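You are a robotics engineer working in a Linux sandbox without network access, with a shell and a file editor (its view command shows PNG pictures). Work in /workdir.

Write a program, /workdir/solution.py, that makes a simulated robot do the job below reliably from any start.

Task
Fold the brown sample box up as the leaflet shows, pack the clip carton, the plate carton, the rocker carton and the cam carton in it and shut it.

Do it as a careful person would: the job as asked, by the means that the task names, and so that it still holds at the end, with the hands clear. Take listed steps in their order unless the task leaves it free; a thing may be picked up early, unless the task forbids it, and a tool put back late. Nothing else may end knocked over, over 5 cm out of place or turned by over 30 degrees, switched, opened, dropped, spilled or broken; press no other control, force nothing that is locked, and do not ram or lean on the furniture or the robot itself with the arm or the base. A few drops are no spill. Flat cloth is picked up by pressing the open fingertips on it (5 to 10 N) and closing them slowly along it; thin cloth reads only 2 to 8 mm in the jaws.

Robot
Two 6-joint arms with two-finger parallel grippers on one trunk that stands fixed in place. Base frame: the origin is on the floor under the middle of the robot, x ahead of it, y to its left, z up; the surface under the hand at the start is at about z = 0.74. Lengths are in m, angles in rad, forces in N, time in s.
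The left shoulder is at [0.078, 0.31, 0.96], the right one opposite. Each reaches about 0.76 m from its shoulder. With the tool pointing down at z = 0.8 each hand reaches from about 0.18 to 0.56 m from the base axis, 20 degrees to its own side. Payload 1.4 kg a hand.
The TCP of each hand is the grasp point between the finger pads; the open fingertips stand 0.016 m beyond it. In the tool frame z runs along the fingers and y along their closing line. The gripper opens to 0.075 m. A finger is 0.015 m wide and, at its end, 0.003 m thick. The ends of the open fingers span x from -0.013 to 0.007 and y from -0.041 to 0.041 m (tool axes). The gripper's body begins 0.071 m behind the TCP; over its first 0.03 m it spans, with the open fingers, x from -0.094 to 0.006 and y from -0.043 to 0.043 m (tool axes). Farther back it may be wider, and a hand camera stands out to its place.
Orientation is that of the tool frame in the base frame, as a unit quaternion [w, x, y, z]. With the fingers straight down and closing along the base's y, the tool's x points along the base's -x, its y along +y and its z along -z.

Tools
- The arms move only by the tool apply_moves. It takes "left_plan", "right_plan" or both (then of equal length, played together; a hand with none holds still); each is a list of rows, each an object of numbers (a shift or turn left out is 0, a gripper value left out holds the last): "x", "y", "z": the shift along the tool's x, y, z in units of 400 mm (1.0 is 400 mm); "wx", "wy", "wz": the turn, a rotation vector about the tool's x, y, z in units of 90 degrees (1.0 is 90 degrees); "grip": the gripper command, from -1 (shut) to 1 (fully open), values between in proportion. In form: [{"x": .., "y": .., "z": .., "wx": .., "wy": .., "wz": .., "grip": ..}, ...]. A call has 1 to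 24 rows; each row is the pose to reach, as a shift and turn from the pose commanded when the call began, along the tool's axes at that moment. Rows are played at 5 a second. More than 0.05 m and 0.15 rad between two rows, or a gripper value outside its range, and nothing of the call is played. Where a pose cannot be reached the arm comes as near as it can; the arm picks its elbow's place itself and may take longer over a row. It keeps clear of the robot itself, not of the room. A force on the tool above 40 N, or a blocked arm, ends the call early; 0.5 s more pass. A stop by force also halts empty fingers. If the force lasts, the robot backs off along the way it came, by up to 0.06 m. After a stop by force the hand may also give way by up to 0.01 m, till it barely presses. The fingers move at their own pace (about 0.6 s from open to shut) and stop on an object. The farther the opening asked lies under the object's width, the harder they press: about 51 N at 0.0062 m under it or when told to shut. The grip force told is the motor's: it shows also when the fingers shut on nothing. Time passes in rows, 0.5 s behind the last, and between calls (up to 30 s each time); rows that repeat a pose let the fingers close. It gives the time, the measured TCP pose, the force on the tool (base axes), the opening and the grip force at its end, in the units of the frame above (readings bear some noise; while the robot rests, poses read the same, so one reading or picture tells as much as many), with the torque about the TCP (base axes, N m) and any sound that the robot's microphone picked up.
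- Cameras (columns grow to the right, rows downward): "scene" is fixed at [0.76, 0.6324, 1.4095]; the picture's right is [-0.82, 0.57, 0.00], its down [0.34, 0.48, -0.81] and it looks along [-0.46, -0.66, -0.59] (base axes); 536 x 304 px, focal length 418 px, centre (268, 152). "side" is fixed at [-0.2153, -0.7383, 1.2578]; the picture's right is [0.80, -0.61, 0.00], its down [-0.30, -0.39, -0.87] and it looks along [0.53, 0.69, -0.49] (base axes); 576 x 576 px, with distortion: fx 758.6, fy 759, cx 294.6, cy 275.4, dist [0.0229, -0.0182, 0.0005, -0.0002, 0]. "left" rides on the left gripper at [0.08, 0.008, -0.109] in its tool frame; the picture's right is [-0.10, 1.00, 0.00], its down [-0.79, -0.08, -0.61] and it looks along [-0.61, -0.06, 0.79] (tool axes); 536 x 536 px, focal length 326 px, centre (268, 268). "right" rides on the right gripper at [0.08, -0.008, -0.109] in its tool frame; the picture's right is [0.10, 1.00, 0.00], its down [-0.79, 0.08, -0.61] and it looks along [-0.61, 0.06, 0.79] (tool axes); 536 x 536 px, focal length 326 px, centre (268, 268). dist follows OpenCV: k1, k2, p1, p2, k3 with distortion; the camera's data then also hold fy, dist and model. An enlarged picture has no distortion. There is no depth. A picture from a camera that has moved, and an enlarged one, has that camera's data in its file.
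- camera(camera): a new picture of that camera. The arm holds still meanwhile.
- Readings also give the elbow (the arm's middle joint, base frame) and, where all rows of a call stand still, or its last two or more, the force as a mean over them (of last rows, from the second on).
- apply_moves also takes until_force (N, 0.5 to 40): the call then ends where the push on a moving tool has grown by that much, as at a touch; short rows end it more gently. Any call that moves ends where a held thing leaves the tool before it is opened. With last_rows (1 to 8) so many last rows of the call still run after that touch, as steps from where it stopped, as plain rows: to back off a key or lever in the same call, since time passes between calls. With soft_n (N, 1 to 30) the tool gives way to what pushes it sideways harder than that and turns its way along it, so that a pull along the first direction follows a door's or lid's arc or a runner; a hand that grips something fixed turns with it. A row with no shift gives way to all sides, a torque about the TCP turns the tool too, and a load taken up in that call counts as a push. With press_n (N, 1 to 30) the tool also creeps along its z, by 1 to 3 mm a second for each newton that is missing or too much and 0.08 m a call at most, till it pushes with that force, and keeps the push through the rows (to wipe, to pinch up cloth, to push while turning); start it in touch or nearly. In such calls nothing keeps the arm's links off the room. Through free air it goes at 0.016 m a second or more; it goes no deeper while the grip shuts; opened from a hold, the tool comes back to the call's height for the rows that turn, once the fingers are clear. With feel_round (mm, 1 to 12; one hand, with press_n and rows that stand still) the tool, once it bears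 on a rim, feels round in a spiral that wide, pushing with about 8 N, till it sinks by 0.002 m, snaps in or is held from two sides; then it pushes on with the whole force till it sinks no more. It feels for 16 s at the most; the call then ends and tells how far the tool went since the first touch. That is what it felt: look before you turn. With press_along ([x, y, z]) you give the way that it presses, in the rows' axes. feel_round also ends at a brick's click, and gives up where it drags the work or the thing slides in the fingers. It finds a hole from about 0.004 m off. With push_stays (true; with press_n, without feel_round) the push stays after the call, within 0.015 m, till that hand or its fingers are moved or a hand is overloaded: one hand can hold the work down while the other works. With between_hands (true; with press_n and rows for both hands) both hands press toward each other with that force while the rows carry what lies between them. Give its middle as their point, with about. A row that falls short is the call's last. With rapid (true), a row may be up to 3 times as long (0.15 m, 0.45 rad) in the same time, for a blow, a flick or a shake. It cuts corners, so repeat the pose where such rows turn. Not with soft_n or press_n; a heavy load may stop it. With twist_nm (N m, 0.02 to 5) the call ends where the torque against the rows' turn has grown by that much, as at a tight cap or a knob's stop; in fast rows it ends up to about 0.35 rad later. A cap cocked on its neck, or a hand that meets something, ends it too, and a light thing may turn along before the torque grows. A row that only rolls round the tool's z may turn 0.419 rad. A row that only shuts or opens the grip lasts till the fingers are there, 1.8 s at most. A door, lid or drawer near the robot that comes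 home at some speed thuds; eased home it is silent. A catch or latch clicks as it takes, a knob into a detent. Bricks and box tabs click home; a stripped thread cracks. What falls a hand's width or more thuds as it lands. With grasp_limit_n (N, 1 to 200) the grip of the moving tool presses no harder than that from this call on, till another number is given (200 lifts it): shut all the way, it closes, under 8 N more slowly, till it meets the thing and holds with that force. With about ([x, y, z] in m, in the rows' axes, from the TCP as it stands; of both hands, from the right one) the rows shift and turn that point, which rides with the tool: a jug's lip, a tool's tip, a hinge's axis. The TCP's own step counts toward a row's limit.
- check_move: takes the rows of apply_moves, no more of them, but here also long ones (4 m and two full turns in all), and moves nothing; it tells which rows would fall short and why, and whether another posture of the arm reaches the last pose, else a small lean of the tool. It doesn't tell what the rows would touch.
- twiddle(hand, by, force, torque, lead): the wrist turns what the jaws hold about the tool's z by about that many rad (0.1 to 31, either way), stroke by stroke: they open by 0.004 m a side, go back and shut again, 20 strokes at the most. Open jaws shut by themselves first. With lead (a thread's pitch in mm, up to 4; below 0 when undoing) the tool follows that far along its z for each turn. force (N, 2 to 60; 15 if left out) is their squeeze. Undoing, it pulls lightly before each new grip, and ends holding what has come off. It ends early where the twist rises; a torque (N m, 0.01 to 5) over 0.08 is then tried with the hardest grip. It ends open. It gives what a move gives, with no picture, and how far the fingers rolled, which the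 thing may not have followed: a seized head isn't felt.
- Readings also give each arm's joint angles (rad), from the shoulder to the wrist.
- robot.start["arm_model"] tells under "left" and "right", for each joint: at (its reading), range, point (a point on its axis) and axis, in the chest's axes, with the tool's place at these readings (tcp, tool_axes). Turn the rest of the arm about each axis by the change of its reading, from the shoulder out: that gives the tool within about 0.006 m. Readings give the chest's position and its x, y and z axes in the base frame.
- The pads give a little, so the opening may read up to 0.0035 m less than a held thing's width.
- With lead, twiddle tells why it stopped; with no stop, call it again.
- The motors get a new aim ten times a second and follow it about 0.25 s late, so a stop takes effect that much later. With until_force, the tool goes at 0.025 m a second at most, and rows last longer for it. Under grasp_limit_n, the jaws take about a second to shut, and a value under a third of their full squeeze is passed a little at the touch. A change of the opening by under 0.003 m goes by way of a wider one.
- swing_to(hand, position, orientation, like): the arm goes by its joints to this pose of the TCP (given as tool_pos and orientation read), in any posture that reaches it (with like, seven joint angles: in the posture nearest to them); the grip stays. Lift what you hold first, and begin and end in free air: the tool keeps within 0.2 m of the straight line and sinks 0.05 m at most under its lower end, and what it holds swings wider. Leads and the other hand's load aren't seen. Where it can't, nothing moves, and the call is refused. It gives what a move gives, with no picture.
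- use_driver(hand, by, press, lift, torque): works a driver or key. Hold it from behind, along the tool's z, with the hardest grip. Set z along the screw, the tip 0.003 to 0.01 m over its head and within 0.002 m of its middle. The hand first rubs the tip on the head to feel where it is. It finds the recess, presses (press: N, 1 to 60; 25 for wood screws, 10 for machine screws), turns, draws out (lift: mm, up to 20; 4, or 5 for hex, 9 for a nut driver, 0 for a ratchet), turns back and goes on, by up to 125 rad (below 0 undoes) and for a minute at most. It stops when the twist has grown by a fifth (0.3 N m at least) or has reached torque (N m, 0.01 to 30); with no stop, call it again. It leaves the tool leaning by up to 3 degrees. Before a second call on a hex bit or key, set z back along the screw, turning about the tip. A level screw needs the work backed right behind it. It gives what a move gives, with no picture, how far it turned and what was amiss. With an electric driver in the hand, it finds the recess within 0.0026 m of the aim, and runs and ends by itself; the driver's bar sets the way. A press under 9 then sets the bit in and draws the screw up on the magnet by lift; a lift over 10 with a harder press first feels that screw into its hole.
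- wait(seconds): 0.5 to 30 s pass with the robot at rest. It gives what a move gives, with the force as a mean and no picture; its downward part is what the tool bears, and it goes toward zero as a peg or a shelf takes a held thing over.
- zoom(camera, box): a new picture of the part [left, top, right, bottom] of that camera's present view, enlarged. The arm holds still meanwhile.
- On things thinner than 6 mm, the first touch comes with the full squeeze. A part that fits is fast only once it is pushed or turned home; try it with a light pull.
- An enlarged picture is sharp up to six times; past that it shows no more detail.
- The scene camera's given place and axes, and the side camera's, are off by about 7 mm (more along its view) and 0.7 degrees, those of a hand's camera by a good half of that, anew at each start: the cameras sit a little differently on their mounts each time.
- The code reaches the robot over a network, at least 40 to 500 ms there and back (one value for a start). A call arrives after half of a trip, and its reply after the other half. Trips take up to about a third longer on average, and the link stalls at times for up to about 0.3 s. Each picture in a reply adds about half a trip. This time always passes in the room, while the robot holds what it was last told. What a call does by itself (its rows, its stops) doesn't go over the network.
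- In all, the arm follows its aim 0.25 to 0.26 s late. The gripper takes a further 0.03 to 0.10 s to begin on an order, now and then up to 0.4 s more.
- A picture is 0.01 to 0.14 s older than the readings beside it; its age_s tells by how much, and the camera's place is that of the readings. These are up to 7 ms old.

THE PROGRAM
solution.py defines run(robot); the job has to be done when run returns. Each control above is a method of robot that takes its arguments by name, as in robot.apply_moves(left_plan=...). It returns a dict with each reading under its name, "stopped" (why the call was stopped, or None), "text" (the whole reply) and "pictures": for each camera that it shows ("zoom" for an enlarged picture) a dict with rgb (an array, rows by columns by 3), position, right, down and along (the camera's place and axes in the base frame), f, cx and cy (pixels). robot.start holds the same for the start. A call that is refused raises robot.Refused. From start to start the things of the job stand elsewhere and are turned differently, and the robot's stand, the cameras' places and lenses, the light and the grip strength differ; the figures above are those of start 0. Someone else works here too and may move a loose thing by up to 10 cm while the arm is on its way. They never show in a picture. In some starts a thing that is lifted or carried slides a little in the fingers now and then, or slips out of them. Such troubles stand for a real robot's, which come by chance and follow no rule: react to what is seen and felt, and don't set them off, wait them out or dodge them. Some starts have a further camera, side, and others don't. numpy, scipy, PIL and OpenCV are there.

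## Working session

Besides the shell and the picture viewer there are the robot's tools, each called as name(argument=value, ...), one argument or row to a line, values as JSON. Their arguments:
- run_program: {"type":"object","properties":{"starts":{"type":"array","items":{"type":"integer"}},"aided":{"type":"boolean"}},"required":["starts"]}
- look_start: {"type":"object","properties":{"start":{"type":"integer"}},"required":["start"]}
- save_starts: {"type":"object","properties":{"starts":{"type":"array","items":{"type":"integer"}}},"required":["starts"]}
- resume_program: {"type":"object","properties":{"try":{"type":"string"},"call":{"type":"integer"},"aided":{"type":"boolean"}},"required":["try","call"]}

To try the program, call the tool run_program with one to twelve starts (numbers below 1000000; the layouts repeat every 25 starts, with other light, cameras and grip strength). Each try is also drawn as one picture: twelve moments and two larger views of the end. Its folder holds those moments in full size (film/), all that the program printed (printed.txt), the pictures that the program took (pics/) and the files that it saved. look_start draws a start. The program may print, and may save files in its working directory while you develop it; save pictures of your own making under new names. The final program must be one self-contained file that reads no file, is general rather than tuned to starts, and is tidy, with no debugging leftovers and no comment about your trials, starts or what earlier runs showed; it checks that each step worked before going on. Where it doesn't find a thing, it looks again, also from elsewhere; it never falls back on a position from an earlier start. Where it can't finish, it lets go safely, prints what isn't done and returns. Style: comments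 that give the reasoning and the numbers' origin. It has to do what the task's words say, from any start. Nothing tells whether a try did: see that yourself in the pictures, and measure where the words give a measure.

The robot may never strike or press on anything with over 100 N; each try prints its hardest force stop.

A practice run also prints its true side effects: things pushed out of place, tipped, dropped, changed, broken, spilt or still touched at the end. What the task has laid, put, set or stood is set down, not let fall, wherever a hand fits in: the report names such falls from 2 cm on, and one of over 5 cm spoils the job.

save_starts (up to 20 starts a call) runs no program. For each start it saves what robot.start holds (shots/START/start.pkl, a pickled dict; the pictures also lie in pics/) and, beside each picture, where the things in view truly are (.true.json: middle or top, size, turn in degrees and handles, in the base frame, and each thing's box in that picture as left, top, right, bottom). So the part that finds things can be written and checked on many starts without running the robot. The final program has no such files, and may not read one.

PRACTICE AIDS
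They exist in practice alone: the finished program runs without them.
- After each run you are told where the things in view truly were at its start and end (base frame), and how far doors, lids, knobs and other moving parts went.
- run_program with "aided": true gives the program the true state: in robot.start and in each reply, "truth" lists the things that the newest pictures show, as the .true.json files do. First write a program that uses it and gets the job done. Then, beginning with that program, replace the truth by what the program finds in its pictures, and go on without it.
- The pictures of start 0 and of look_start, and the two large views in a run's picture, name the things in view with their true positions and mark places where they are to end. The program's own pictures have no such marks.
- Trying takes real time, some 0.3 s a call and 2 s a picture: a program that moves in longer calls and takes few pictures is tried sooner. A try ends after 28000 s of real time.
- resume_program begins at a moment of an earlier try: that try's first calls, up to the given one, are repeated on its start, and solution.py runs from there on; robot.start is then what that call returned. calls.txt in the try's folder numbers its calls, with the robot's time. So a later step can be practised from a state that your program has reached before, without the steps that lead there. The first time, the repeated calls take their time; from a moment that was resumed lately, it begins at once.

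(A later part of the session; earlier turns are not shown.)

```bash
cd /workdir && cat src/40_plan.py src/20_box.py; cat exp/aid.py exp/x.py exp/y.py; cat mk.sh
```

```text
# ---------------------------------------------------------------- planning

BEAM = np.array([[-0.2, -0.45, 0.79], [0.16, 0.45, 0.865]])  # the crossbeam that the arms stand on
ROOM_NEEDED, ROOM_WANTED = 0.006, 0.03
ROOM_PER_RAD = 0.2  # to weigh a joint's room to its limit against a distance

BULK = np.r_[0, 9, 10, 14, 23, 24, FINGERS.stop:len(RADII) - 1]  # the balls that matter between the arms

# One way to do a step: its keys by phase, how much less it is liked (in m of room), and what it was made from.
Way = namedtuple("Way", "phases dislike style", defaults=[()])
# What the other hand does meanwhile: its choice of ways to press, during which phases, the box's shape then,
# and the balls that must not meet the box.
Help = namedtuple("Help", "choice phases folds keeps_off", defaults=[ALL_BALLS])
Plan = namedtuple("Plan", "cost room side way helps")
NO_PLAN = Plan(np.inf, -1.0, None, None, [])
Rated = namedtuple("Rated", "ways cost room balls")


def outline_of(way):
    """A few keys that stand for the whole motion, each with the name of its phase."""
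    return [(phase, keys[i]) for phase, keys in way.phases.items()
            for i in sorted({*range(0, len(keys), min(4, max(len(keys) // 2, 1))), len(keys) - 1})]


class Choice:
    """Ways to do the same thing, with the keys that outline them in one array."""

    def __init__(self, ways):
        self.ways, self.dislike = ways, np.array([way.dislike for way in ways])
        self.keys = stacked([stacked([k for _, k in outline_of(way)]) for way in ways])


def between(a, b):
    """The least distance between two arms, for each row of poses of the first against all poses of the second."""
    a, b, radii = a[..., BULK, :], b[..., BULK, :].reshape(-1, 3), RADII[BULK]
    d = (cdist(a.reshape(-1, 3), b) - np.tile(radii, len(b) // len(radii))).min(1)
    return (d.reshape(a.shape[:-1]) - radii).reshape(len(a), -1).min(1)


def tightness(room):
    return np.maximum(ROOM_WANTED - room, 0) ** 2 / ROOM_WANTED + (room < ROOM_NEEDED) * 0.2


def pressing(R, point, place, press, dislike, coming_from=None):
    """The way to press down with the fingertips. The jaws stay ajar, or they would count as gripping."""
    down = key(R, point, place, 4, force=-press * Z)
    coming_from = Z / 2 - R[:, 2] if coming_from is None else coming_from
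    above = down._replace(T=pose(p=coming_from * (65 - place[2] * 2 / 3) * MM) @ down.T, force=np.zeros(3))
    return Way({"above": [above], "down": [down]}, dislike)


@functools.lru_cache
def pins(spots, press=22, leans=(18, 32, 44)):
    """Ways to pin the blank at one of these spots, the first ones best. 22 N withstand 10 N sideways."""
    ways = []
    for camera_side in range(0, 360, 45):
        for lean, toward in [(0, 0), *itertools.product(leans, range(0, 360, 30))]:
            R = facing(camera_side, lean, toward)
            ways += [pressing(R, lowest_corner(R, 4), spot, press, lean * 1e-4 + i * 0.003) for i, spot in enumerate(spots)]
    return Choice(ways)


class Planner:
    """Chooses among ways by the room that they leave to the joints' limits and to all that is in the way."""

    def __init__(self, arms, scene):
        self.arms, self.scene = arms, scene

    def static_room(self, side, centres):
        hand, r = centres[..., :-5, :], RADII[:-5]
        own = np.linalg.norm(hand[..., None, :] - centres[..., None, -2:, :], axis=-1).min(-1) - RADII[-1]
        stand = block_distance(hand, ARM_BASE[side] - 0.1 * Z, ARM_BASE[side] + 0.02 * Z) - 0.065
        room = np.minimum.reduce([own, stand, block_distance(hand, *BEAM), self.scene.ground.distance(hand)]) - r
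        return np.minimum(room.min(-1), (hand[..., 2] - r - TABLE - 0.01)[..., BEHIND_FINGERS].min(-1))

    def rate(self, choice, side, step, box, folds, part):
        """Those ways that one hand can take. Only this part of its balls has to keep off the box."""
        arm, frames = self.arms[side], box @ step.moves
        T = frames[:, None] @ choice.keys.T[:, None]  # by way, frame and key
        q = joints_for(side, T)
        limits = joint_room(q - arm.errors[0])
        fit = np.flatnonzero(limits.min((1, 2)) > 0)
        if not len(fit):
            return Rated([], [], [], [])
        T, keys = T[fit], Key(*(field[fit] for field in choice.keys))
        aims, gaps = np.stack([arm.aim(frame, keys) for frame in frames], 1), keys.gap[:, None]
        centres = balls(side, q[fit], gaps)
        boxes = frames if step.name == "box" else [box] * len(frames)
        local = np.stack([apply(inv(B), centres[:, i, :, part]) for i, B in enumerate(boxes)], 1)
        tips = centres[..., (0, len(FINGER_BALLS)), :]
        rooms = [ROOM_PER_RAD * np.minimum(limits[fit], joint_room(aims)),
                 self.static_room(side, centres),
                 # The robot holds back from itself by the commanded pose, so that one needs room too.
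                 block_distance(balls(side, aims, gaps), *BEAM) - RADII - 0.005,
                 # An arm that is aimed too far from where it stands counts as blocked.
                 0.05 + 0.004 * np.linalg.norm(keys.force, axis=-1).max(1)[:, None, None]
                 - np.linalg.norm((chain(side, aims)[2] - T)[..., :3, 3], axis=-1),
                 3 * (box_distance(local, folds) - RADII[part]),  # the box's place is known best
                 np.where(tips[..., 2] < TABLE + 0.012, self.scene.ground.on_table(tips) - 0.005, 1)]
        rooms = np.array([room.reshape(len(fit), -1).min(1) for room in rooms])
        cost = tightness(rooms).sum(0) + choice.dislike[fit]
        for name, carton in self.scene.cartons.items():
            if name != step.name:
                cost += np.clip(0.006 - carton_distance(centres, RADII, carton).min((1, 2, 3)), 0, 0.015)
        order = [i for i in np.argsort(cost) if rooms[:, i].min() > 0]
        return Rated([choice.ways[i] for i in fit[order]], cost[order], rooms.min(0)[order], centres[order])

    def plan(self, step, box):
        """The best way to do a step if the box lies so, with the other hand's part in it."""
        best = NO_PLAN
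        for side in SIDES:
            own = self.rate(step.choice, side, step, box, step.folds, step.keeps_off)
            helpers = [self.rate(h.choice, OTHER[side], step, box, h.folds, h.keeps_off) for h in step.helps if own.ways]
            if not all(rated.ways for rated in helpers):
                continue
            for way, cost, room, centres in zip(*own):
                if cost + sum(rated.cost[0] for rated in helpers) > best.cost - 0.001:
                    break
                chosen = []
                for h, rated in zip(step.helps, helpers):
                    meanwhile = [h.phases is None or phase in h.phases for phase, _ in outline_of(way)]
                    helper = rated.balls if h.phases else rated.balls[:, :, -1:]  # it may come or go in the middle of the step
                    gaps = np.min([between(helper[:, i], c[meanwhile]) for i, c in enumerate(centres)], 0) - 0.005
                    i = np.argmin(rated.cost + tightness(gaps))
                    cost, room = cost + rated.cost[i] + tightness(gaps[i]), min(room, rated.room[i], gaps[i])
                    chosen.append(rated.ways[i])
                if room > 0 and cost < best.cost:
                    best = Plan(cost, room, side, way, chosen)
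        return best

    def free_room(self, side, q, gap, alone=False):
        """The room of an arm that is to touch nothing; alone, if the other arm will make way."""
        centres = balls(side, q, gap)
        box = box_distance(apply(inv(self.scene.box), centres), self.scene.folds) - RADII
        above = (centres[..., 2] - RADII).min(-1) - TABLE - 0.03
        room = np.minimum.reduce([self.static_room(side, centres), box.min(-1), above])
        return room if alone else np.minimum(room, between(centres, self.arms[OTHER[side]].balls))

    def rests(self, side):
        """Postures high above the table, from the middle to the arm's own side."""
        s = 1 if side == "left" else -1
        poses = [pose(facing(180 + s * turn, lean), ARM_BASE[side] + reach * heading(s * turn) + height * Z)
                 for turn in (-35, -10, 15, 38, 60) for reach, height, lean in ((0.27, 0.0, 8), (0.36, 0.08, 25))]
        return joints_for(side, np.array(poses))

    def route(self, side, goal):
        """Postures to swing through to a goal: straight if that is clear, else by way of higher ones."""
        arm = self.arms[side]
        start = arm.q

        def shifted(q, shift):
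            return joints_for(side, pose(p=shift) @ chain(side, q)[2])

        def room(*stops):
            if any(joint_room(q) < 0.02 for q in stops[1:-1]):
                return -1.0
            legs = [np.linspace(a, b, 3 + int(np.abs(b - a).max() / 0.15)) for a, b in zip(stops, stops[1:])]
            return self.free_room(side, np.vstack([stops[0]] + legs), arm.gap).min()

        def way_out(q):
            """Short straight moves from a tight place toward more room."""
            stops = [q]
            while len(stops) < 4 and room(stops[-1]) < 0.03:
                tries = [shifted(stops[-1], 0.04 * unit(v)) for v in itertools.product((-1, 0, 1), (-1, 0, 1), (0.3, 1.5))]
                tries = [q for q in tries if joint_room(q) > 0.02 and room(stops[-1], q) > room(stops[-1]) - 0.001]
                if not tries:
                    break
                stops.append(max(tries, key=room))
            return stops

        enough = min(0.015, room(start) - 0.003, room(goal) - 0.003)
        for ends in (lambda q: [q], way_out):
            out, back = ends(start), ends(goal)[::-1]
            a, b = out[-1], back[0]
            middles = [[]]
            for height in (0.05, 0.1, 0.16):
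                middles += [[shifted((a + b) / 2, height * Z)], [shifted(a, height * Z), shifted(b, height * Z)]]
            for rest in sorted(self.rests(side), key=lambda q: abs(2 * q[0] - a[0] - b[0])):
                middles += [[rest], [np.r_[rest[:5], a[5]], np.r_[rest[:5], b[5]]]]
            for middle in middles:
                if room(a, *middle, b) >= max(enough, min(0.015, room(a) - 0.003, room(b) - 0.003)):
                    return out[1:] + middle + back
        return None


# ---------------------------------------------------------------- the box

# The blank as measured in the hand cameras' pictures, in mm. Its frame lies on the table under the middle
# of the base, with y toward the front wall and x toward the left side. A panel has a parent, the direction
# in which it leads away from its crease, where the crease and its far edge lie in that direction, and an outline.
Panel = namedtuple("Panel", "parent out crease edge outline")
CARD = 3.0
HALF_BASE, WALL, LID = 76.5, 45.0, 143.0


def make_panels():
    def both_halves(*half):
        return np.array(half + tuple((-x, y) for x, y in half[::-1]))

    panels = {
        "base": Panel(None, Y, 0, 0, both_halves((76.5, -76.5), (76.5, 76.5))),
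        "front wall": Panel("base", Y, 76.5, 121.5, both_halves((76.5, 76.5), (78, 82), (78, 121.5))),
        "wall top": Panel("front wall", Y, 121.5, 128.5, both_halves((73.2, 121.5), (73.2, 128.5))),
        "inner wall": Panel("wall top", Y, 128.5, 170.5, both_halves(
            (73.2, 128.5), (70.5, 170.5), (59, 170.5), (57, 173.5), (27, 173.5), (25, 170.5))),
        "back wall": Panel("base", -Y, 76.5, 121.5, both_halves((76.5, -121.5), (76.5, -76.5))),
        "lid": Panel("back wall", -Y, 121.5, 264.5, both_halves((72.3, -264.5), (72.3, -121.5))),
        "lid flap": Panel("lid", -Y, 264.5, 301, both_halves((55.7, -301), (67.3, -264.5))),
    }
    for name, s in (("left", 1), ("right", -1)):
        def mirrored(*corners):
            return (np.array(corners) * (s, 1))[::s]

        side = name + " side"
        panels[side] = Panel("base", s * X, 76.5, 121.5, mirrored(
            (76.5, -73.5), (121.5, -73.5), (121.5, 73.5), (76.5, 73.5)))
        panels[name + " front ear"] = Panel(side, Y, 73.5, 131.5, mirrored(
            (79.6, 73.5), (119.5, 73.5), (119.5, 110.6), (110, 131.5), (79.6, 131.5)))
        panels[name + " back ear"] = Panel(side, -Y, 73.5, 125, mirrored(
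            (79.6, -73.5), (79.6, -125), (110, -125), (119.5, -105.5), (119.5, -73.5)))
        panels[name + " lid wing"] = Panel("lid", s * X, 72.3, 109.3, mirrored(
            (72.3, -257.3), (109.3, -243.3), (109.3, -168.5), (102, -155.5), (94, -142), (87.7, -134.8),
            (80.5, -129.7), (72.3, -128)))
    return panels


PANELS = make_panels()
FLAT = dict.fromkeys(PANELS, 0.0)
STOPS_SQUARE = ("left side", "right side", "front wall", "wall top", "back wall", "lid")  # these go no farther than 90 degrees


def is_locked(folds):
    """A front wall that isn't locked springs back to some 50 degrees."""
    return folds["front wall"] > 80


def is_shut(folds):
    return folds["back wall"] + folds["lid"] > 174


def loose(folds):
    """The panels that have been bent and can still move."""
    return [name for name in PANELS if folds[name] > 5 and (not is_locked(folds) or "lid" in name or name == "back wall")]


def hidden(folds):
    """The panels that can't be seen for others."""
    names = ["wall top", "inner wall", "left front ear", "right front ear"] * bool(is_locked(folds))
    return names + ["left back ear", "right back ear", "left lid wing", "right lid wing", "lid flap"] * bool(is_shut(folds))


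def panel_poses(folds):
    """For each panel, the pose that takes it from the flat blank to where these fold angles put it."""
    poses = {None: np.eye(4)}
    for name, panel in PANELS.items():
        hinge = (panel.out * panel.crease + Z * CARD / 2) * MM
        axis = np.array([panel.out[1], -panel.out[0], 0])
        poses[name] = poses[panel.parent] @ turned(hinge, axis * folds[name] * DEG)
    del poses[None]
    return poses


def box_distance(points, folds):
    """How far points in the box frame lie from the panels that stand up."""
    distance = np.full(points.shape[:-1], 1.0)
    for name, T in panel_poses(folds).items():
        if T[2, 2] < cos(8):
            outline = PANELS[name].outline
            low, high = np.r_[outline.min(0), 0] * MM, np.r_[outline.max(0), CARD] * MM
            distance = np.minimum(distance, block_distance(apply(inv(T), points), low, high))
    return distance


def slab(outline, low, high):
    """The corners (m) of a plate with this outline (mm), first its lower face and then its upper one."""
    return np.array([np.c_[outline, np.full(len(outline), z)] for z in (low, high)]) * MM


SLABS = {name: slab(panel.outline, 0, CARD) for name, panel in PANELS.items()}


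def edge_points(corners):
    """Points about 5 mm apart along a slab's edges, each with a second one a little farther along its edge."""
    pairs = []
    for a, b in zip(corners.reshape(-1, 3), np.roll(corners, -1, 1).reshape(-1, 3)):
        n = int(np.linalg.norm(b - a) / 0.005)
        pairs += [a + (i + 0.5) / n * (b - a) + np.outer((0, MM), unit(b - a)) for i in range(n)]
    return np.array(pairs)


EDGES = {name: edge_points(corners) for name, corners in SLABS.items()}


def folded(box, folds, points=SLABS):
    """Each panel's corners, or other points of it, as they lie in the room."""
    return [apply(box @ T, points[name].reshape(-1, 3)) for name, T in panel_poses(folds).items()]


CARTON = np.array([54.0, 42.0, 20.0])
SLOTS = ((-32, -33), (32, -33), (32, 25), (-32, 25))  # they leave room for the fingers, the wings and the flap
CARTON_CORNERS = slab(np.array([(1, 1), (1, -1), (-1, -1), (-1, 1)]) * CARTON[:2] / 2, 0, CARTON[2]).reshape(-1, 3)


def carton_distance(centres, radii, carton):
    return block_distance(apply(inv(carton), centres), CARTON_CORNERS.min(0), CARTON_CORNERS.max(0)) - radii


COUNT={}; T0=time.time(); BUDGET=[4200]
_attempt2=Job.attempt
def attempt2(self,step,plan):
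    k=(type(step).__name__,step.name); COUNT[k]=COUNT.get(k,0)+1
    if COUNT[k]>{'Pinch':10,'Slide':10,'Shift':8,'Carry':8,'Drag':6,'Shut':3,'Roll':3}.get(k[0],4) or time.time()-T0>BUDGET[0]: raise Enough(f'too many {k}')
    _attempt2(self,step,plan)
Job.attempt=attempt2

for p in 'Roll.raise Roll.over Roll.tuck Roll.shut Shut.wings Shut.catch Shut.curl Shut.tuck Shut.enter Shut.home Shut.leave'.split(): FILM[p]=('scene',(0,0,40),0.3)
_go2=Hands.go
def go2(self,phase,*a,**k):
    _go2(self,phase,*a,**k)
    if isinstance(self.step,Shut) and 'Shut.'+phase in FILM and '' in TRUTH:
        Bi=inv(true_box()); c=apply(Bi,TRUTH['lid']['centre'])/MM; l=TRUTH['lid']['now']; f=TRUTH['lid flap']['now']
        b=min(np.arange(30,100,.5),key=lambda b:np.linalg.norm(lid_point(b,l,71.5)-c[1:]))
        a=self.rig.arms[self.side]; T=inv(GAUGE[0]@true_box())@a.pose; tips=sorted(apply(T,np.array([(7,s*a.gap/2,TIP) for s in(1,-1)])*MM)/MM,key=lambda p:p[1])
        log(f'        b {b:.0f} T {b+l:.0f} f {f:.0f} edge',ints(lid_point(b,l,LID+36.5*cos(f),36.5*sin(f))),'end',ints(lid_point(b,l,LID)),'tips',*[ints(t[1:]) for t in tips],f'tilt {math.atan2(-T[1,2],-T[2,2])/DEG:.0f}')
Hands.go=go2

_attempt3=Job.attempt
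def attempt3(self,step,plan):
    if 'wing' in step.name or isinstance(step,Ear) or COUNT.get(('Shut','lid'),0)>=1: raise Enough('next')
    _attempt3(self,step,plan)
Job.attempt=attempt3
Job.finish=lambda self: None
Job.MOST_SETBACKS=1
#!/bin/bash
cat "$@" > /workdir/solution.py && python3 -m py_compile /workdir/solution.py
```

```bash
cd /workdir && cat sh.py | head -30; python3 sh.py '069*' | cut -c1-200 | head -150
```

```text
"""sh.py glob: Shut attempts, tersely"""
import sys,glob,re
for d in [d for g in sys.argv[1:] for d in sorted(glob.glob(f'runs/{g}'))]:
    T=open(d+'/log.txt').read()
    for b in re.split(r'\n(?=#|GAVE|end|DONE|Trace|WORK)',T):
        L=b.strip().split('\n')
        if re.search(r'^#\d+ Shut',L[0]):
            print(d[-3:],L[0].replace('cam ','').replace('lean ',''),end='')
            for l in L[1:]:
                m=re.match(r'    (\w+): err (\S+) gap (\S+) sq \S+ F (\S+)',l)
                if m and m[1] not in('down','raise','lower','leave'): print('\n  ',m[1],m[2],'F',m[4],*re.findall(r'box \S+',l),end='')
                m=re.match(r' +b (\d+) T (\d+) f (\d+) edge (\S+) end \S+ tips (\S+) (\S+)',l)
                if m: print(f' b{m[1]} T{m[2]} f{m[3]} e{m[4]} t{m[6]}',end='')
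                if 'SETBACK' in l or 'NOTE' in l: print(' ',l.strip()[:70],end='')
            print()
151 #751 Shut lid r22 160 48>-132 x-20 | 180 55>90 x76 -67 50>60 x65 
   wings -1,4,-1 F -2,-2,1 b90 T149 f60 e78,102 t94,103
   catch -1,3,-2 F 1,2,0 b90 T155 f67 e80,83 t72,89
   curl -2,-4,-2 F 0,1,1 b84 T154 f99 e58,74 t53,81
   tuck -2,-2,-2 F 1,1,2 b86 T168 f99 e62,39 t60,47
   enter -2,-7,-2 F 0,1,4 b87 T172 f91 e67,29 t69,63
   home -3,-8,-5 F 0,-3,3 b88 T181 f87 e66,8 t74,45 b88 T181 f87 e66,8 t28,204
152 #711 Shut lid r19 160 48>-132 x-20 | 155 45>65 x80 -115 35>30 x63 
   wings -2,5,-2 F 2,-1,2 box -3,0,0 b90 T150 f64 e78,99 t97,103
   catch -5,0,-3 F 2,2,-1 box -3,-1,0 b90 T156 f68 e81,79 t75,87
   curl -5,-4,-3 F 0,3,1 box -3,-1,0 b84 T155 f98 e59,72 t56,81
   tuck -4,-3,-3 F -1,0,1 box -3,-1,0 b86 T170 f99 e62,35 t62,46
   enter -8,-5,-7 F 1,0,1 box -3,-1,0 b88 T176 f90 e67,21 t74,58
   home -9,-5,-4 F 0,-2,2 box -3,-1,0 b89 T180 f89 e66,9 t79,46 b88 T181 f87 e66,9 t30,205
156 #789 Shut lid r12 160 48>-132 x-20 | 180 55>90 x76 113 50>60 x65 
   wings -2,4,-1 F -3,-3,1 b90 T152 f60 e81,94 t96,103
   catch -4,0,-4 F -8,-4,1 b90 T159 f72 e80,68 t73,86
   curl -3,5,-1 F 0,2,2 b85 T160 f73 e76,67 t63,84
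   curl -2,4,-1 F 0,3,3 b85 T160 f74 e75,66 t62,85
   curl -2,1,-1 F 0,4,2 b84 T159 f83 e70,66 t59,84
   tuck 5,-2,23 F -3,2,7 b84 T159 f89 e66,63 t61,73
   tuck 6,-3,22 F -3,2,8 box 3,0,-1 b85 T160 f90 e67,62 t60,71
   tuck 6,-4,22 F -4,3,6 b86 T160 f90 e67,60 t60,72
   enter 5,-9,18 F -1,-1,9 b86 T163 f90 e67,53 t70,82
   home 5,-9,24 F -4,-3,12 b90 T166 f65 e85,52 t75,73 b51 T97 f65 e-53,190 t30,205
156 #830 Shut lid r13 158 52>-129 x-2 | 180 35>90 x76 -90 50>60 x64 
   wings -5,-5,-12 F 0,-2,-1 box -2,5,-2 b90 T154 f65 e80,86 t65,138
   catch -3,2,-4 F 6,4,1 box -4,8,0 b84 T160 f70 e77,69 t66,87
   curl -2,2,-5 F -2,2,0 box -4,8,0 b85 T160 f107 e56,58 t53,80
   tuck -1,-3,3 F -3,0,4 box -4,7,0 b86 T169 f116 e51,39 t54,53
   enter -2,-10,27 F -2,2,15 box -4,7,0 b84 T154 f115 e48,73 t49,87
   home 0,-11,28 F -4,-1,13 box -2,7,0 b85 T160 f115 e51,60 t53,74 b52 T100 f68 e-44,185 t23,199
156 #863 Shut lid r14 158 52>-129 x-2 | 180 35>90 x76 -90 50>60 x64 
   wings -5,-5,-12 F -2,-3,1 box -2,5,-2 b88 T155 f68 e78,83 t65,138
   catch -3,1,-3 F -2,-1,0 box -4,5,-2 b84 T159 f70 e77,70 t67,87
   curl -2,1,-3 F -2,2,2 box -4,5,-2 b84 T159 f98 e61,62 t55,82
   tuck -1,-3,5 F -3,0,4 box -3,5,-2 b86 T168 f109 e56,41 t56,55
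   tuck -1,-5,4 F -1,1,2 box -3,5,-1 b86 T168 f113 e53,41 t54,53
   enter -3,-11,25 F 1,4,14 box -3,5,-1 b84 T155 f115 e48,71 t51,85
   home 0,-12,26 F -3,-1,13 box 0,5,-2 b84 T160 f114 e51,58 t55,72 b51 T99 f68 e-46,185 t23,202
159 #845 Shut lid r26 160 48>-132 x-20 | 155 55>65 x81 144 50>60 x69 
   wings -2,4,0 F 0,-1,2 box 9,0,-2 b91 T151 f66 e79,93 t96,104
   catch -1,2,-2 F 2,1,0 box 16,11,3 b88 T156 f83 e71,74 t64,88
   curl -1,1,-2 F -1,1,1 box 16,11,3 b84 T156 f108 e53,68 t50,82
   tuck -1,-7,5 F -1,-1,5 box 16,11,3 b86 T164 f126 e45,50 t46,53
   enter -1,-13,13 F -3,0,12 box 16,11,3 b85 T162 f107 e56,55 t57,76
   home 0,-7,12 F -3,-3,12 box 19,13,3 b86 T170 f91 e67,34 t65,61 b86 T170 f91 e67,36 t17,203
159 #879 Shut lid r29 158 52>-129 x-2 | 155 35>65 x79 144 50>60 x69 
   wings -9,0,-9 F -1,0,0 b85 T156 f70 e75,79 t73,142
   catch -4,-2,-4 F -1,-2,0 b85 T158 f71 e76,73 t68,86
   curl -4,-4,-3 F 0,3,1 b84 T158 f103 e57,65 t54,80
   tuck -4,-6,-3 F 0,1,2 b86 T171 f108 e56,33 t57,46
   enter -5,-6,2 F -2,0,7 b86 T171 f92 e66,32 t63,66
   home -6,-9,11 F -5,-3,11 b87 T172 f91 e67,31 t66,60 b86 T171 f91 e67,33 t26,204
159 #917 Shut lid r25 158 52>-129 x-2 | 155 35>65 x79 144 50>60 x69 
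   wings -9,0,-9 F -1,-1,0 box -8,26,-13 b84 T150 f70 e70,95 t47,142
   catch -2,10,-2 F -5,-2,1 box -8,26,-13 b84 T157 f85 e68,70 t60,86
   curl -2,9,-3 F -1,3,2 box -5,23,-11 b84 T155 f117 e47,70 t48,77
   curl -2,0,-3 F 0,4,2 box -5,21,-10 b84 T152 f124 e41,76 t39,75
   tuck -1,-3,1 F 0,2,3 box -4,21,-9 b86 T165 f127 e44,49 t41,44
   enter -2,-11,27 F -5,3,18 box -4,20,-9 b82 T148 f120 e40,85 t43,88
   home 2,-13,29 F -6,1,16 box 0,19,-8 b84 T154 f119 e45,71 t47,74 b52 T103 f74 e-36,179 t13,204
162 #744 Shut lid r25 160 48>-132 x-20 | 180 55>90 x76 144 50>60 x69 
   wings -4,5,-4 F -5,-5,0 b90 T151 f47 e84,104 t98,100
   catch -2,2,-3 F -6,-5,0 b88 T156 f63 e82,80 t78,83
   curl -3,-6,-3 F 1,2,1 b84 T156 f100 e58,70 t56,75
   tuck -3,-7,-5 F -1,-1,1 b86 T171 f104 e59,33 t59,38
   enter -6,-10,-11 F 4,2,2 b88 T178 f89 e66,15 t69,54
   home -5,-9,-4 F 0,-3,4 box -1,3,-1 b88 T180 f87 e66,10 t71,46 b88 T180 f87 e66,10 t26,204
```

```bash
cd /workdir && awk '/^#845 Shut/,/^#879/' runs/069_start159/log.txt | cut -c1-220 | head -50; cat tr.py | head -30; python3 tr.py 069_start159 846 866 | cut -c1-160
```

```text
#845 Shut lid r26 cam 160 lean 48>-132 x-20 | cam 155 lean 55>65 x81 cam 144 lean 50>60 x69 
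    down: err 1,-1,4 gap 74/75 sq 0 F -1,-1,1 
    raise: err 2,3,3 gap 75/75 sq 0 F 1,-1,1 
    wings: err -2,4,0 gap 75/75 sq 1 F 0,-1,2 {Rlid wing: 92, lid: 60, lid flap: 66, Llid wing: 89, front wall: 89, wall top: 80, inner wall: 99} box 9,0,-2
        b 91 T 151 f 66 edge 79,93 end 50,115 tips 21,102 96,104 tilt -2
    lower: err -2,-5,6 gap 75/75 sq 0 F 0,0,6 
    catch: err -1,2,-2 gap 49/45 sq 0 F 2,1,0 {lid: 68, lid flap: 83} box 16,11,3
        b 88 T 156 f 83 edge 71,74 end 52,105 tips 16,92 64,88 tilt 6
    curl: err -1,1,-2 gap 46/46 sq 1 F -1,1,1 {lid: 72, lid flap: 108} box 16,11,3
        b 84 T 156 f 108 edge 53,68 end 50,104 tips 4,88 50,82 tilt 9
    tuck: err -1,-7,5 gap 46/46 sq 2 F -1,-1,5 {lid: 79, lid flap: 126} box 16,11,3
        b 86 T 164 f 126 edge 45,50 end 58,85 tips 4,71 46,53 tilt 25
    enter: err -1,-13,13 gap 59/56 sq 16 F -3,0,12 {lid: 77, lid flap: 107, wall top: 82, inner wall: 97} box 16,11,3
        b 85 T 162 f 107 edge 56,55 end 55,91 tips -2,72 57,76 tilt -2
    home: err 0,-7,12 gap 57/56 sq 2 F -3,-3,12 {lid: 84, lid flap: 91} box 19,13,3
        b 86 T 170 f 91 edge 67,34 end 62,70 tips 8,61 65,61 tilt 2
    leave: err -2,1,-5 gap 75/75 sq 0 F 2,3,0 {Lback ear: 89} box 19,13,2
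        b 86 T 170 f 91 edge 67,36 end 61,72 tips -58,203 17,203 tilt 2
    look 2: [0.0, 0.02] [1.2 1  0.1] [(82, (0.8)), (89, (0.6)), (85, (8.0))]
  => 382,-11,14 {back wall: 89, lid: 82, lid flap: 85} TRUE {lid flap: 91, Lback ear: 89}
#879 Shut lid r29 cam 158 lean 52>-129 x-2 | cam 155 lean 35>65 x79 cam 144 lean 50>60 x69 
"""tr.py run first last [side]: fingertip places (box frame) by call"""
from off import *
import re,json
run,a,b=sys.argv[1],int(sys.argv[2]),int(sys.argv[3]); S={}
for r in records(run):
    if r['kind']=='start': arms={h:Arm(h,r['start']) for h in SIDES}
    if r['kind']=='cal': [arms[h].set_errors(r['errors'][h]) for h in SIDES]
    if r.get('call',1e9)<=a: S=r
    if r.get('call',0)>a: break
for blk in re.split(r'\n(?=\d+ [a-z_]+ )',open(f'runs/{run}/texts.txt').read()):
    n=int(blk.split()[0])
    if a<=n<=b and 'joint angles' in blk:
        d={l.split(':')[0]:json.loads(l.split(':')[1]) for l in blk.split('\n') if l.startswith(('left_','right_'))}; o=[]
        for h in (sys.argv[4:] or SIDES):
            A=arms[h]; A.read(d); T=inv(S['box'])@A.pose
            o.append(f"{h[0]} {(apply(T,(0,0,.016))/MM).round().astype(int)} g{A.gap:.0f} sq{A.squeeze:.0f} F{(inv(S['box'])[:3,:3]@A.force).round().astype(int)}")
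        print(n,blk.split()[1][:5],*[re.sub(' +',' ',x) for x in o],*[l for l in blk.split('\n') if 'heard' in l])
846 apply r [-44 22 99] g4 sq0 F[0 0 0] l [ 16 289 203] g4 sq0 F[1 0 0]
847 swing r [-45 22 98] g4 sq0 F[ 0 -1 1] l [87 59 87] g4 sq0 F[-6 1 1]
849 apply r [-44 21 99] g4 sq0 F[0 0 0] l [77 32 63] g4 sq0 F[-3 1 2]
850 apply r [-45 22 98] g4 sq0 F[-1 -1 0] l [78 34 48] g2 sq0 F[ 3 0 12]
851 swing r [ -21 -256 146] g4 sq0 F[ 2 -1 2] l [77 34 48] g2 sq0 F[ 2 1 13]
852 apply r [ -22 -256 146] g74 sq0 F[0 0 0] l [77 34 48] g2 sq0 F[ 2 1 13]
853 apply r [ 13 -218 79] g74 sq0 F[-1 -1 1] l [77 34 48] g2 sq0 F[ 1 0 12]
854 apply r [ 8 9 159] g75 sq0 F[ 1 -1 1] l [77 34 48] g2 sq0 F[-2 0 13]
855 apply r [ 4 58 107] g75 sq1 F[ 0 -1 2] l [77 34 48] g2 sq0 F[-1 1 13]
857 apply r [ 5 56 113] g75 sq0 F[0 0 6] l [78 35 47] g2 sq0 F[-3 1 13]
858 apply r [ 8 62 116] g75 sq0 F[0 0 4] l [84 62 69] g3 sq0 F[-2 0 -4]
859 swing r [ 8 63 116] g75 sq0 F[1 0 3] l [76 89 88] g4 sq0 F[ 4 -2 -1]
860 apply r [ 7 62 114] g75 sq0 F[1 0 4] l [64 71 64] g4 sq0 F[-6 1 1]
861 apply r [ 6 63 113] g75 sq0 F[1 1 2] l [66 74 42] g2 sq0 F[ 2 -2 18]
862 apply r [ 5 50 93] g49 sq0 F[2 1 0] l [66 74 42] g2 sq0 F[ 2 -1 18]
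864 apply r [ 6 38 89] g46 sq1 F[-1 1 1] l [65 74 42] g2 sq0 F[ 1 0 18]
866 apply r [ 5 36 65] g46 sq2 F[-1 -1 5] l [66 74 42] g2 sq0 F[ 0 0 19]
```

```bash
cd /workdir && cat exp/dev.py; cat off.py; cat res.py
```

```text
import pickle,time,traceback
TXT=open('texts.txt','w'); LOG=open('log.txt','w'); PK=open('shots.pkl','wb')
np.set_printoptions(precision=3,suppress=True,linewidth=200)
def log(*a):
    print(' '.join(map(str,a)).replace("'",'').replace('right ','R').replace('left ','L').replace('np.float64','').replace(' carton','').replace('. ',' ').replace('.]',']'),file=LOG); LOG.flush()
TRUTH={}; NOW=[0]; CALLS=[0]; TAG=['']; JOB=[]
_call=Rig.call
def take(r):
    NOW[0]=r.get('time',NOW[0])
    for t in r.get('truth',[]): TRUTH[t['name'].replace('brown sample box','').strip()]=dict(t,t=NOW[0])
def dump(**d): pickle.dump(d,PK); PK.flush()
def state(): s=JOB[0].scene; return dict(box=s.box,folds=dict(s.folds),cartons=dict(s.cartons))
def call(self,name,**a):
    try: r=_call(self,name,**a)
    except Setback as e: log('  REFUSED',e,a.get('hand'),*[x.q.round(2) for x in self.arms.values()],np.round(a.get('like',0),2)); raise
    CALLS[0]+=1; take(r)
    print(CALLS[0],name,r['text'],file=TXT,flush=True)
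    for l in r['text'].split('\n'):
        if not l.startswith(('left_','right_','time','chest','taken','left joints','right joints','stops so')) and 'times; it has' not in l: log('  NOTE',l[:160])
    if r.get('pictures') and a['camera'] in SIDES:
        dump(kind='shot',cam=a['camera'],pic=r['pictures'][a['camera']],read={h:(x.q,x.gap) for h,x in self.arms.items()},truth=dict(TRUTH),t=NOW[0],tag=TAG[0],call=CALLS[0],**state())
    return r
Rig.call=call
def angles(age=0): return {k:v['now'] for k,v in TRUTH.items() if 'now' in v and v['t']>=NOW[0]-age}
def true_box():
    b=TRUTH['']; return on_table(*b['centre'][:2],b['yaw']-180)
SEEN={}
def changes(A,SEEN=SEEN,tol=2.5):
    d={k:round(v) for k,v in A.items() if abs(v-SEEN.get(k,0))>tol}; SEEN.update(d); return d
FIXED={}
def zoom(job,cam,at=(0,0,30),size=0.35):
    rig=job.mover.rig
    if cam not in FIXED: FIXED[cam]=rig.call('camera',camera=cam)['pictures'][cam]
    c=FIXED[cam]; p=apply(job.scene.box,np.array(at)*MM)
    d=np.array([c['right'],c['down'],c['along']])@(p-c['position']); u,v=c['cx']+c['f']*d[0]/d[2],c['cy']+c['f']*d[1]/d[2]
    H,W=c['rgb'].shape[:2]; b=min(H/2,c['f']*size/2/d[2]); a=b*W/H
    u=np.clip(u,a,W-a); v=np.clip(v,b,H-b)
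    rig.call('zoom',camera=cam,box=[int(u-a),int(v-b),int(u+a),int(v+b)])
FILM={}; PHASE=['']
def ints(v): return ','.join(str(int(round(x))) for x in v)
def state_of(h,side,k):
    arm=h.rig.arms[side]; Bi=inv(h.frame)
    return f'err {ints((apply(Bi@arm.pose,k.at)-apply(k.T,k.at))/MM)} gap {arm.gap:.0f}/{k.gap:.0f} sq {arm.squeeze:.0f} F {ints(Bi[:3,:3]@arm.force)}'
def slid(h):
    if '' not in TRUTH or TRUTH['']['t']<NOW[0]: return ''
    d=place_of(inv(h.frame)@GAUGE[0]@true_box())*(1e3,1e3,1); return 'box '+ints(d) if abs(d).max()>2.5 else ''
_go=Hands.go
def go(self,phase,*a,**k):
    PHASE[0]=phase; _go(self,phase,*a,**k); more=''
    f=FILM.get(type(self.step).__name__+'.'+phase)
    if f: zoom(JOB[0],*f); more=changes(angles(),PHASE_SEEN,1.5); more=f'{more} {slid(self)}'
    log(f'    {phase}:',state_of(self,self.side,self.plan.way.phases[phase][-1]),more)
Hands.go=go; PHASE_SEEN={}
def describe(w):
    R=list(w.phases.values())[1][0].T; return f'cam {bearing(R[:,0]):.0f} lean {math.acos(-R[2,2]*.99999)/DEG:.0f}>{bearing(-R[:,2]):.0f} x{R[0,3]/MM:.0f}'
def pl(T): return ints(place_of(T)*(1000,1000,1))
_attempt=Job.attempt; _perform=Hands.perform
def perform(self):
    PHASE[0]='approach'
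    try: r=_perform(self)
    except Setback as e: log('  SETBACK',PHASE[0],str(e)[:90]); raise
    if not r: log('  REPLAN')
    return r
Hands.perform=perform
def attempt(self,step,plan):
    to=self.scene.box@step.moves[-1] if step.name=='box' else self.scene.box@step.target if hasattr(step,'target') else None
    log(f'#{CALLS[0]} {type(step).__name__} {step.name} {plan.side[0]}{plan.room/MM:.0f}',describe(plan.way),'|',*map(describe,plan.helps),'' if to is None else 'to '+pl(to))
    dump(kind='step',type=type(step).__name__,name=step.name,result=step.result,call=CALLS[0],**state()); TAG[0]=step.name
    _attempt(self,step,plan); s=self.scene
    log('  =>',pl(s.cartons[step.name]) if step.name in s.cartons else pl(s.box),changes(s.folds),extra(self))
def extra(job):
    if '' not in TRUTH: return ''
    s=job.scene; d=(place_of(s.box)-place_of(GAUGE[0]@true_box()))*(1e3,1e3,1); d[2]=wrap(d[2]); A=angles(12)
    bad={k:round(v) for k,v in A.items() if abs(v-s.folds[k])>4.5 and k not in hidden(s.folds)}
    return (f'OFF {ints(d)} ' if TRUTH['']['t']>NOW[0]-12 and (np.hypot(*d[:2])>5.5 or abs(d[2])>1.5) else '')+(f'TRUE {bad}' if bad else '')
Job.attempt=attempt
_bearings=Eyes.get_bearings
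def bearings(self):
    _bearings(self); dump(kind='cal',errors={h:a.errors for h,a in self.arms.items()},ground=vars(self.scene.ground),**state()); log('box',pl(self.scene.box),{n:pl(c) for n,c in self.scene.cartons.items()})
    if '' in TRUTH: GAUGE[0]=pose(p=self.scene.box[:3,3]-true_box()[:3,3])
Eyes.get_bearings=bearings; GAUGE=[np.eye(4)]
_run=run; _init=Job.__init__; _print=print; _work=Job.work; _fit=fit_shape
def init(self,robot): _init(self,robot); JOB.append(self)
Job.__init__=init
def work(self):
    try: _work(self)
    except Setback as e: log('WORK',e); raise
Job.work=work
def fit_shape(views,guesses,unsure):
    n,left=_fit(views,guesses,unsure); log(f'    look {len(views)}:',[round(Shape(n).doubt(v),2) for v in views],(left[:3]*(1e3,1e3,1)).round(1),[(round(n[3+i]),round(left[3+i],1)) for i in map(list(PANELS).index,unsure[:3])]); return n,left
EXTRA=[0]
class Enough(Exception): pass
def run(robot):
    if not all(h in robot.start.get('pictures',{}) for h in SIDES):
        pics={}
        for h in SIDES: r=robot.camera(camera=h); pics[h]=r['pictures'][h]
        robot.start.update(robot.wait(seconds=0.5)); robot.start['pictures']=pics; EXTRA[0]=3
    take(robot.start); dump(kind='start',start=robot.start); t=time.time()
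    try: _run(robot)
    except Enough as e: log('GAVE UP',e)
    except Exception: log(traceback.format_exc())
    log(f'end {NOW[0]:.0f}s real {time.time()-t:.0f}s calls {CALLS[0]}')
"""offline harness: rebuild views of a run"""
import os
os.environ['OMP_NUM_THREADS']='1'; os.environ['OPENBLAS_NUM_THREADS']='1'
import sys,glob,pickle,time
for f in sorted(glob.glob('/workdir/src/*.py')): exec(compile(open(f).read(),f,'exec'))
np.set_printoptions(precision=3,suppress=True,linewidth=200)
def load(run):
    d=sorted(glob.glob(f'/workdir/runs/{run}*'))[-1]; D=pickle.load(open(d+'/shots.pkl','rb'))
    class R: start=D['start']
    job=Job(R); job.arms=job.mover.arms; views=[]
    for s in D['shots']:
        if s['cam'] not in SIDES or s['zoom']: continue
        for h,a in job.arms.items(): a.reading,a.gap=s['read'][h]; a.q=joints_for(h,a.reading)
        v=View(job.arms[s['cam']],job.arms[OTHER[s['cam']]],s['pic']); v.rgb=s['pic']['rgb']; v.truth=s['truth']; v.t=s['t']; v.shot=s; views.append(v)
    return job,views,D
def draw(v,solids,pts=None,text=''):
    im=(v.rgb[...,::-1]*(0.5+0.5*v.free[...,None])).astype(np.uint8)[:400].copy()
    for c in solids: cv2.polylines(im,[(v.pixels(c[len(c)//2:])*16).astype(np.int32)],True,(0,255,255),1,cv2.LINE_AA,4)
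    if pts is not None:
        for p in pts: cv2.circle(im,tuple(p.round().astype(int).tolist()),1,(0,0,255),-1)
    cv2.putText(im,text,(3,392),0,.7,(255,255,255),2); return im
def sheet(ims,n,w=None):
    if w: ims=[cv2.resize(i,(w,i.shape[0]*w//i.shape[1]),interpolation=cv2.INTER_AREA) for i in ims]
    ims=ims+[ims[0]*0]*(-len(ims)%n); cv2.imwrite('/workdir/v/m.png',np.vstack([np.hstack(ims[i:i+n]) for i in range(0,len(ims),n)]))
def loadcal(run):
    job,views,D=load(run); E,job.scene.box=pickle.load(open(f'/workdir/v/err_{run}.pkl','rb'))
    for h,a in job.arms.items(): a.set_errors(E[h])
    for v in views: v.camera=v.arm.camera_pose(v.q)
    return job,views,D
SURVEYS='054_start4 054_start5 054_start6 054_start9 054_start12 054_start16 054_start18 054_start21 053_start22'.split()
def topmap(views,ground=None,k=2):
    ch=[from_above(views,lambda v:v.rgb[...,c]) for c in (2,1,0)]
    im=np.dstack([m for m,s in ch]).astype(np.uint8)
    im=cv2.resize(im,None,fx=k,fy=k)
    if ground is not None:
        for m,c in ((ground.inside>0,(0,255,0)),(ground.to_clutter==0,(0,0,255))):
            cs,_=cv2.findContours(cv2.resize(m.astype(np.uint8),None,fx=k,fy=k,interpolation=0),cv2.RETR_LIST,cv2.CHAIN_APPROX_NONE); cv2.drawContours(im,cs,-1,c,1)
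        for f,L in ground.leaflets: poly(im,apply(f,[(0,-L/2,0),(0,L/2,0),(.03,0,0)]),(255,0,255),k)
    return im
def poly(im,p,c,k=2): cv2.polylines(im,[(((cells_of(np.array(p))+.5)*k-.5)*16).astype(np.int32)],True,c,1,cv2.LINE_AA,4)
def upright(im,text='',k=2):
    im=im[50*k:220*k,60*k:300*k][::-1,::-1].copy(); cv2.putText(im,text,(3,18),0,.6,(0,255,255),2); return im
def records(run):
    d=sorted(glob.glob(f'/workdir/runs/{run}'))[-1]; f=open(d+'/shots.pkl','rb')
    while True:
        try: yield pickle.load(f)
        except (EOFError,pickle.UnpicklingError): return
def views_of(run,upto=10**9,first=0):
    for r in records(run):
        if r['kind']=='start': arms={h:Arm(h,r['start']) for h in SIDES}
        if r['kind']=='cal': [arms[h].set_errors(r['errors'][h]) for h in SIDES]; cal=r; break
    V=[]
    for r in records(run):
        if r['kind']=='cal' and upto is None: break
        if r['kind']=='shot' and r['call']>=first:
            if upto and r['call']>upto: break
            for h,a in arms.items(): a.q,a.gap=r['read'][h]; a.reading=chain(h,a.q)[2]
            v=View(arms[r['cam']],arms[OTHER[r['cam']]],r['pic']); v.rgb=r['pic']['rgb']; v.r=r; V.append(v)
    return arms,V,cal
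def ground_of(run):
    arms,V,cal=views_of(run,None)
    return Ground(V,cal['box'],folded(cal['box'],FLAT)+[apply(c,1.4*CARTON_CORNERS) for c in cal['cartons'].values()])
"""res.py run:call ...: write exp/state.py with what the program knew at those calls; picked by the robot's time"""
from off import *
import base64,zlib
ALL={}
for a in sys.argv[1:]:
    run,call=a.split(':'); call=int(call); S={'call':call}
    for r in records(run):
        if r['kind']=='cal': S['errors']=r['errors']; S['ground']={k:np.float16(np.minimum(v,.2)) if isinstance(v,np.ndarray) and v.ndim==2 else v for k,v in (r['ground'] if 'wall' in r['ground'] else vars(ground_of(run))).items()}
        if r.get('call',1e9)<=call: S.update({k:r[k] for k in('box','folds','cartons')})
    t=[float(l.split()[1]) for l in open(f'runs/{run}/calls.txt') if l.split()[0]==str(call)][0]; ALL[t]=S; print(a,t)
open('exp/state.py','w').write(f'''import base64,zlib
STATES=pickle.loads(zlib.decompress(base64.b64decode({base64.b64encode(zlib.compress(pickle.dumps(ALL)))!r})))
def _bearings(self):
    STATE=STATES[min(STATES,key=lambda t:abs(t-NOW[0]))]
    s=self.scene; s.box,s.folds,s.cartons=STATE['box'],STATE['folds'],STATE['cartons']; s.ground=Ground.__new__(Ground); CALLS[0]=STATE['call']+EXTRA[0]; SEEN.update(s.folds); PHASE_SEEN.update(s.folds)
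    vars(s.ground).update({{k:np.float32(v) if isinstance(v,np.ndarray) else v for k,v in STATE['ground'].items()}})
    for h,a in self.arms.items(): a.set_errors(STATE['errors'][h])
''')
```

```bash
cd /workdir && grep -n -B32 '^#845 Shut' runs/069_start159/log.txt | cut -c1-200; cat src/62_track.py
```

```text
410-  => 652,255,-17 {} OFF -5,-1,3 
411-#782 Carry cam l26 cam 152 lean 30>152 x329 | to 403,-56,11
412-    down: err 2,1,6 gap 62/62 sq 0 F -5,1,1 
413-    grip: err 2,0,4 gap 41/42 sq 23 F 1,0,1 
414-    lift: err -4,1,-10 gap 41/42 sq 22 F -4,2,-1 
415-    near: err 0,-1,3 gap 41/42 sq 23 F -2,3,1 
416-    lower: err -2,4,0 gap 41/42 sq 22 F -1,2,3 
417-    open: err 0,1,2 gap 49/49 sq 0 F -1,1,0 
418-    leave: err -1,3,-5 gap 49/49 sq 0 F 0,-1,-1 
419-  => 395,-56,13 {} OFF -5,-1,3 
420-#798 Drag cam r39 cam -135 lean 0>-180 x24 | to 403,-56,13
421-  => 398,-52,13 {} OFF -9,-1,2 
422-#808 Drag plate l25 cam -106 lean 35>169 x359 | to 510,130,144
423-  REPLAN
424-  => 706,144,-33 {} OFF -9,-1,2 
425-#811 Drag plate l25 cam -102 lean 35>156 x355 | to 510,130,-33
426-  => 511,120,-31 {} OFF -9,-1,2 
427-#823 Carry plate l23 cam 139 lean 15>139 x169 | to 330,-10,11
428-  REPLAN
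429-  => 512,128,-32 {} OFF -9,-1,2 
430-#827 Carry plate l23 cam 137 lean 15>137 x170 | to 330,-10,11
431-    down: err 1,0,5 gap 62/62 sq 0 F -1,0,1 
432-    grip: err 1,0,3 gap 41/42 sq 23 F -1,1,0 
433-    lift: err -2,1,-5 gap 41/42 sq 23 F 2,-1,-2 
434-    near: err -1,-2,3 gap 41/42 sq 23 F 0,0,0 
435-    lower: err -3,2,1 gap 41/42 sq 23 F -1,1,3 
436-    open: err -2,2,1 gap 49/49 sq 0 F -1,0,0 
437-    leave: err -2,1,-5 gap 49/49 sq 0 F -1,1,-2 
438-  => 318,-16,11 {} OFF -9,-1,2 
439-#843 Drag plate r57 cam 135 lean 0>-180 x-45 | to 330,-10,11
440-  REPLAN
441-  => 332,-16,10 {} OFF -9,-1,2 
442:#845 Shut lid r26 cam 160 lean 48>-132 x-20 | cam 155 lean 55>65 x81 cam 144 lean 50>60 x69 


# ---------------------------------------------------------------- the box's shape, as seen

def make_panel_map():
    """Which panel lies at each millimetre of the flat blank, counted from 1."""
    numbers = np.zeros((640, 640), np.uint8)
    for i, panel in enumerate(PANELS.values()):
        cv2.fillPoly(numbers, [np.int32(panel.outline[:, ::-1].round() + 320)], i + 1)
    return numbers


PANEL_MAP = make_panel_map()


def panel_at(points):
    x, y, _ = np.moveaxis(np.clip(points / MM + 320.5, 0, 639).astype(int), -1, 0)
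    return PANEL_MAP[x, y]


def cut_points(name):
    """Points along a panel's cut edges, each with one a little farther along and one a little outside."""
    here, ahead = np.moveaxis(np.mean(np.split(EDGES[name], 2), 0), 1, 0)
    out = np.cross(ahead - here, Z)
    joined = [i + 1 for i, (other, panel) in enumerate(PANELS.items()) if name == panel.parent or other == PANELS[name].parent]
    return np.stack([here, ahead, here + out], 1)[~np.isin(panel_at(here + 2 * out), joined)]


CUTS = {name: cut_points(name) for name in PANELS}


class Shape:
    """The box in one place and state of folding, as far as cameras are concerned."""

    def __init__(self, numbers):
        self.box, self.folds = on_table(*numbers[:3]), dict(zip(PANELS, numbers[3:]))
        self.folds.update(dict.fromkeys(hidden(self.folds), 90.0))
        self.poses = self.box @ np.array(list(panel_poses(self.folds).values()))

    def placed(self, points):
        return [apply(T, own.reshape(-1, 3)) for T, own in zip(self.poses, points.values())]

    def cuts(self):
        return np.vstack(self.placed(CUTS)).reshape(-1, 3, 3)

    def cuts_in(self, view):
        """Which cut points face a camera with no panel in between, their pixels, and the pixels to a mm along the edge."""
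        eye, (here, ahead, outside) = view.camera[:3, 3], np.moveaxis(self.cuts, 1, 0)
        which = np.flatnonzero(dot(unit(eye - here), outside - here) > 0.15 * MM)
        local = (np.vstack([eye, here[which]]) - self.poses[:, None, :3, 3]) @ self.poses[:, :3, :3] - CARD / 2 * MM * Z
        rays = local[:, :1] - local[:, 1:]
        part = -local[:, 1:, 2] / (rays[..., 2] + 1e-9)
        met = panel_at(local[:, 1:] + part[..., None] * rays) == np.arange(1, len(PANELS) + 1)[:, None]
        which = which[~(met & (part > 0.003)).any(0)]
        pixels = view.pixels(here[which])
        return which, pixels, view.pixels(ahead[which]) - pixels

    def likeness(self, view, with_cuts=True):
        """How well the shape explains a view, in pixels of card. A cut edge counts like a strip 8 pixels wide."""
        total = view.covered(view.card, self.placed(SLABS))
        if with_cuts:
            _, pixels, along = self.cuts_in(view)
            strokes = np.int32(np.clip(np.stack([pixels - 2.5 * along, pixels + 2.5 * along], 1), -1e4, 1e4) * 16)
            total += 3 * sum_over(cv2.polylines(np.zeros_like(view.free), strokes, False, 1, 2, shift=4), view.ridges)
        return total

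    def doubt(self, view):
        """The share of the shape's rim, as a view shows it, where the card stops short or reaches farther."""
        mask, near, far = view.silhouette(self.placed(SLABS)), np.ones((7, 7)), np.ones((25, 25))
        inside, outside = cv2.erode(mask, near) - cv2.erode(mask, far), cv2.dilate(mask, far) - cv2.dilate(mask, near)
        wrong = sum_over(inside, np.uint8(view.table) * view.free) + sum_over(outside, np.uint8(view.card > 0.5))
        return wrong / (sum_over(inside | outside, view.free) / 2 + 500)

    def match_cuts(self, view, reach):
        """Like View.match, for the cut edges that stand clear of the table."""
        which, pixels, along = self.cuts_in(view)
        normals, steps = unit(along)[:, ::-1] * (1, -1), np.arange(-reach - 1, reach + 1.1, 0.5)
        across = pixels[:, None] + steps[:, None] * normals[:, None]
        profiles = np.mean([sample(view.ridges, across + mm * along[:, None]) for mm in (-3, -1, 1, 3)], 0)
        distance = steps[profiles.argmax(1)]
        found = (profiles.max(1) > 0.2) & (abs(distance) <= reach) & (self.cuts[which, 0, 2] > TABLE + 0.008)
        return which[found], (pixels + distance[:, None] * normals)[found], normals[found]


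def numbers_of(box, folds):
    return np.r_[place_of(box), [folds[name] for name in PANELS]]


def refine(views, numbers, spread, reaches):
    """Fit the box's numbers to its edges, letting each camera be a little off. Returns them and their spread."""
    def residuals(values):
        shape = Shape(values[:len(numbers)])
        for view, camera, turn in zip(views, cameras, values[len(numbers):].reshape(-1, 2)):
            view.camera = camera @ pose(rot((*turn, 0)))
        return np.r_[misfit(views, rims, np.vstack(shape.placed(EDGES))[::2]), 0.7 * misfit(views, cuts, shape.cuts[:, 0])]

    cameras = [view.arm.camera_pose(view.q) for view in views]
    values = expected = np.r_[numbers, np.zeros(2 * len(views))]
    for reach in reaches:
        shape = Shape(values[:len(numbers)])
        rims = [view.match(shape.box, shape.folds, reach) for view in views]
        cuts = [shape.match_cuts(view, reach) for view in views]
        values, left = adjust(residuals, values, expected, np.r_[spread, [0.005] * 2 * len(views)], reach / 6)
        residuals(values)
    return values[:len(numbers)], left[:len(numbers)]


def likeness(views, numbers, with_cuts=True):
    shape = Shape(numbers)
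    return sum(shape.likeness(view, with_cuts) for view in views)


def scanned(views, numbers, *names, step=4):
    """The numbers with those angles of some panels that suit the views best."""
    places = [3 + list(PANELS).index(name) for name in names]
    tries = [numbers]
    for angles in itertools.product(*(range(0, 94 if name in STOPS_SQUARE else 122, step) for name in names)):
        tries.append(numbers.copy())
        tries[-1][places] = angles
    return max(tries, key=lambda tried: likeness(views, tried) - 6 * min(abs(tried - numbers).max(), 25))


def fit_shape(views, guesses, unsure):
    """The box's numbers and their spread, from some guesses at them and the panels that may stand at any angle."""
    def doubt(numbers):
        shape = Shape(numbers)
        return sum(shape.doubt(view) for view in views)

    def placed(numbers):
        def moved(by):
            return numbers + np.r_[rot(Z * numbers[2] * DEG) @ by, 0 * numbers[3:]]

        return moved(climb(lambda by: likeness(views, moved(by), False), np.zeros(3), (0.024, 0.024, 8), 4)[0])

    def roughly(numbers):
        # The lid hangs on two creases, and neither can be told without the other.
        if "lid" in unsure:
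            numbers = scanned(views, numbers, "back wall", "lid", step=15)
        numbers = min(numbers, placed(numbers), key=doubt)
        return scanned(views, numbers, "back wall", "lid", step=9) if "lid" in unsure else numbers

    numbers = max(map(roughly, guesses), key=lambda tried: likeness(views, tried))
    for reaches in ((10, 5), (5, 3)):
        for name in unsure:
            if name not in hidden(Shape(numbers).folds):
                numbers = scanned(views, numbers, name)
        folds = Shape(numbers).folds
        give = [0 if name in hidden(folds) else 8 if name in unsure else 2 * (folds[name] > 5) for name in PANELS]
        numbers, spread = refine(views, numbers, np.r_[0.02, 0.02, 5, give] + 1e-3, reaches)
    return numbers, spread
```

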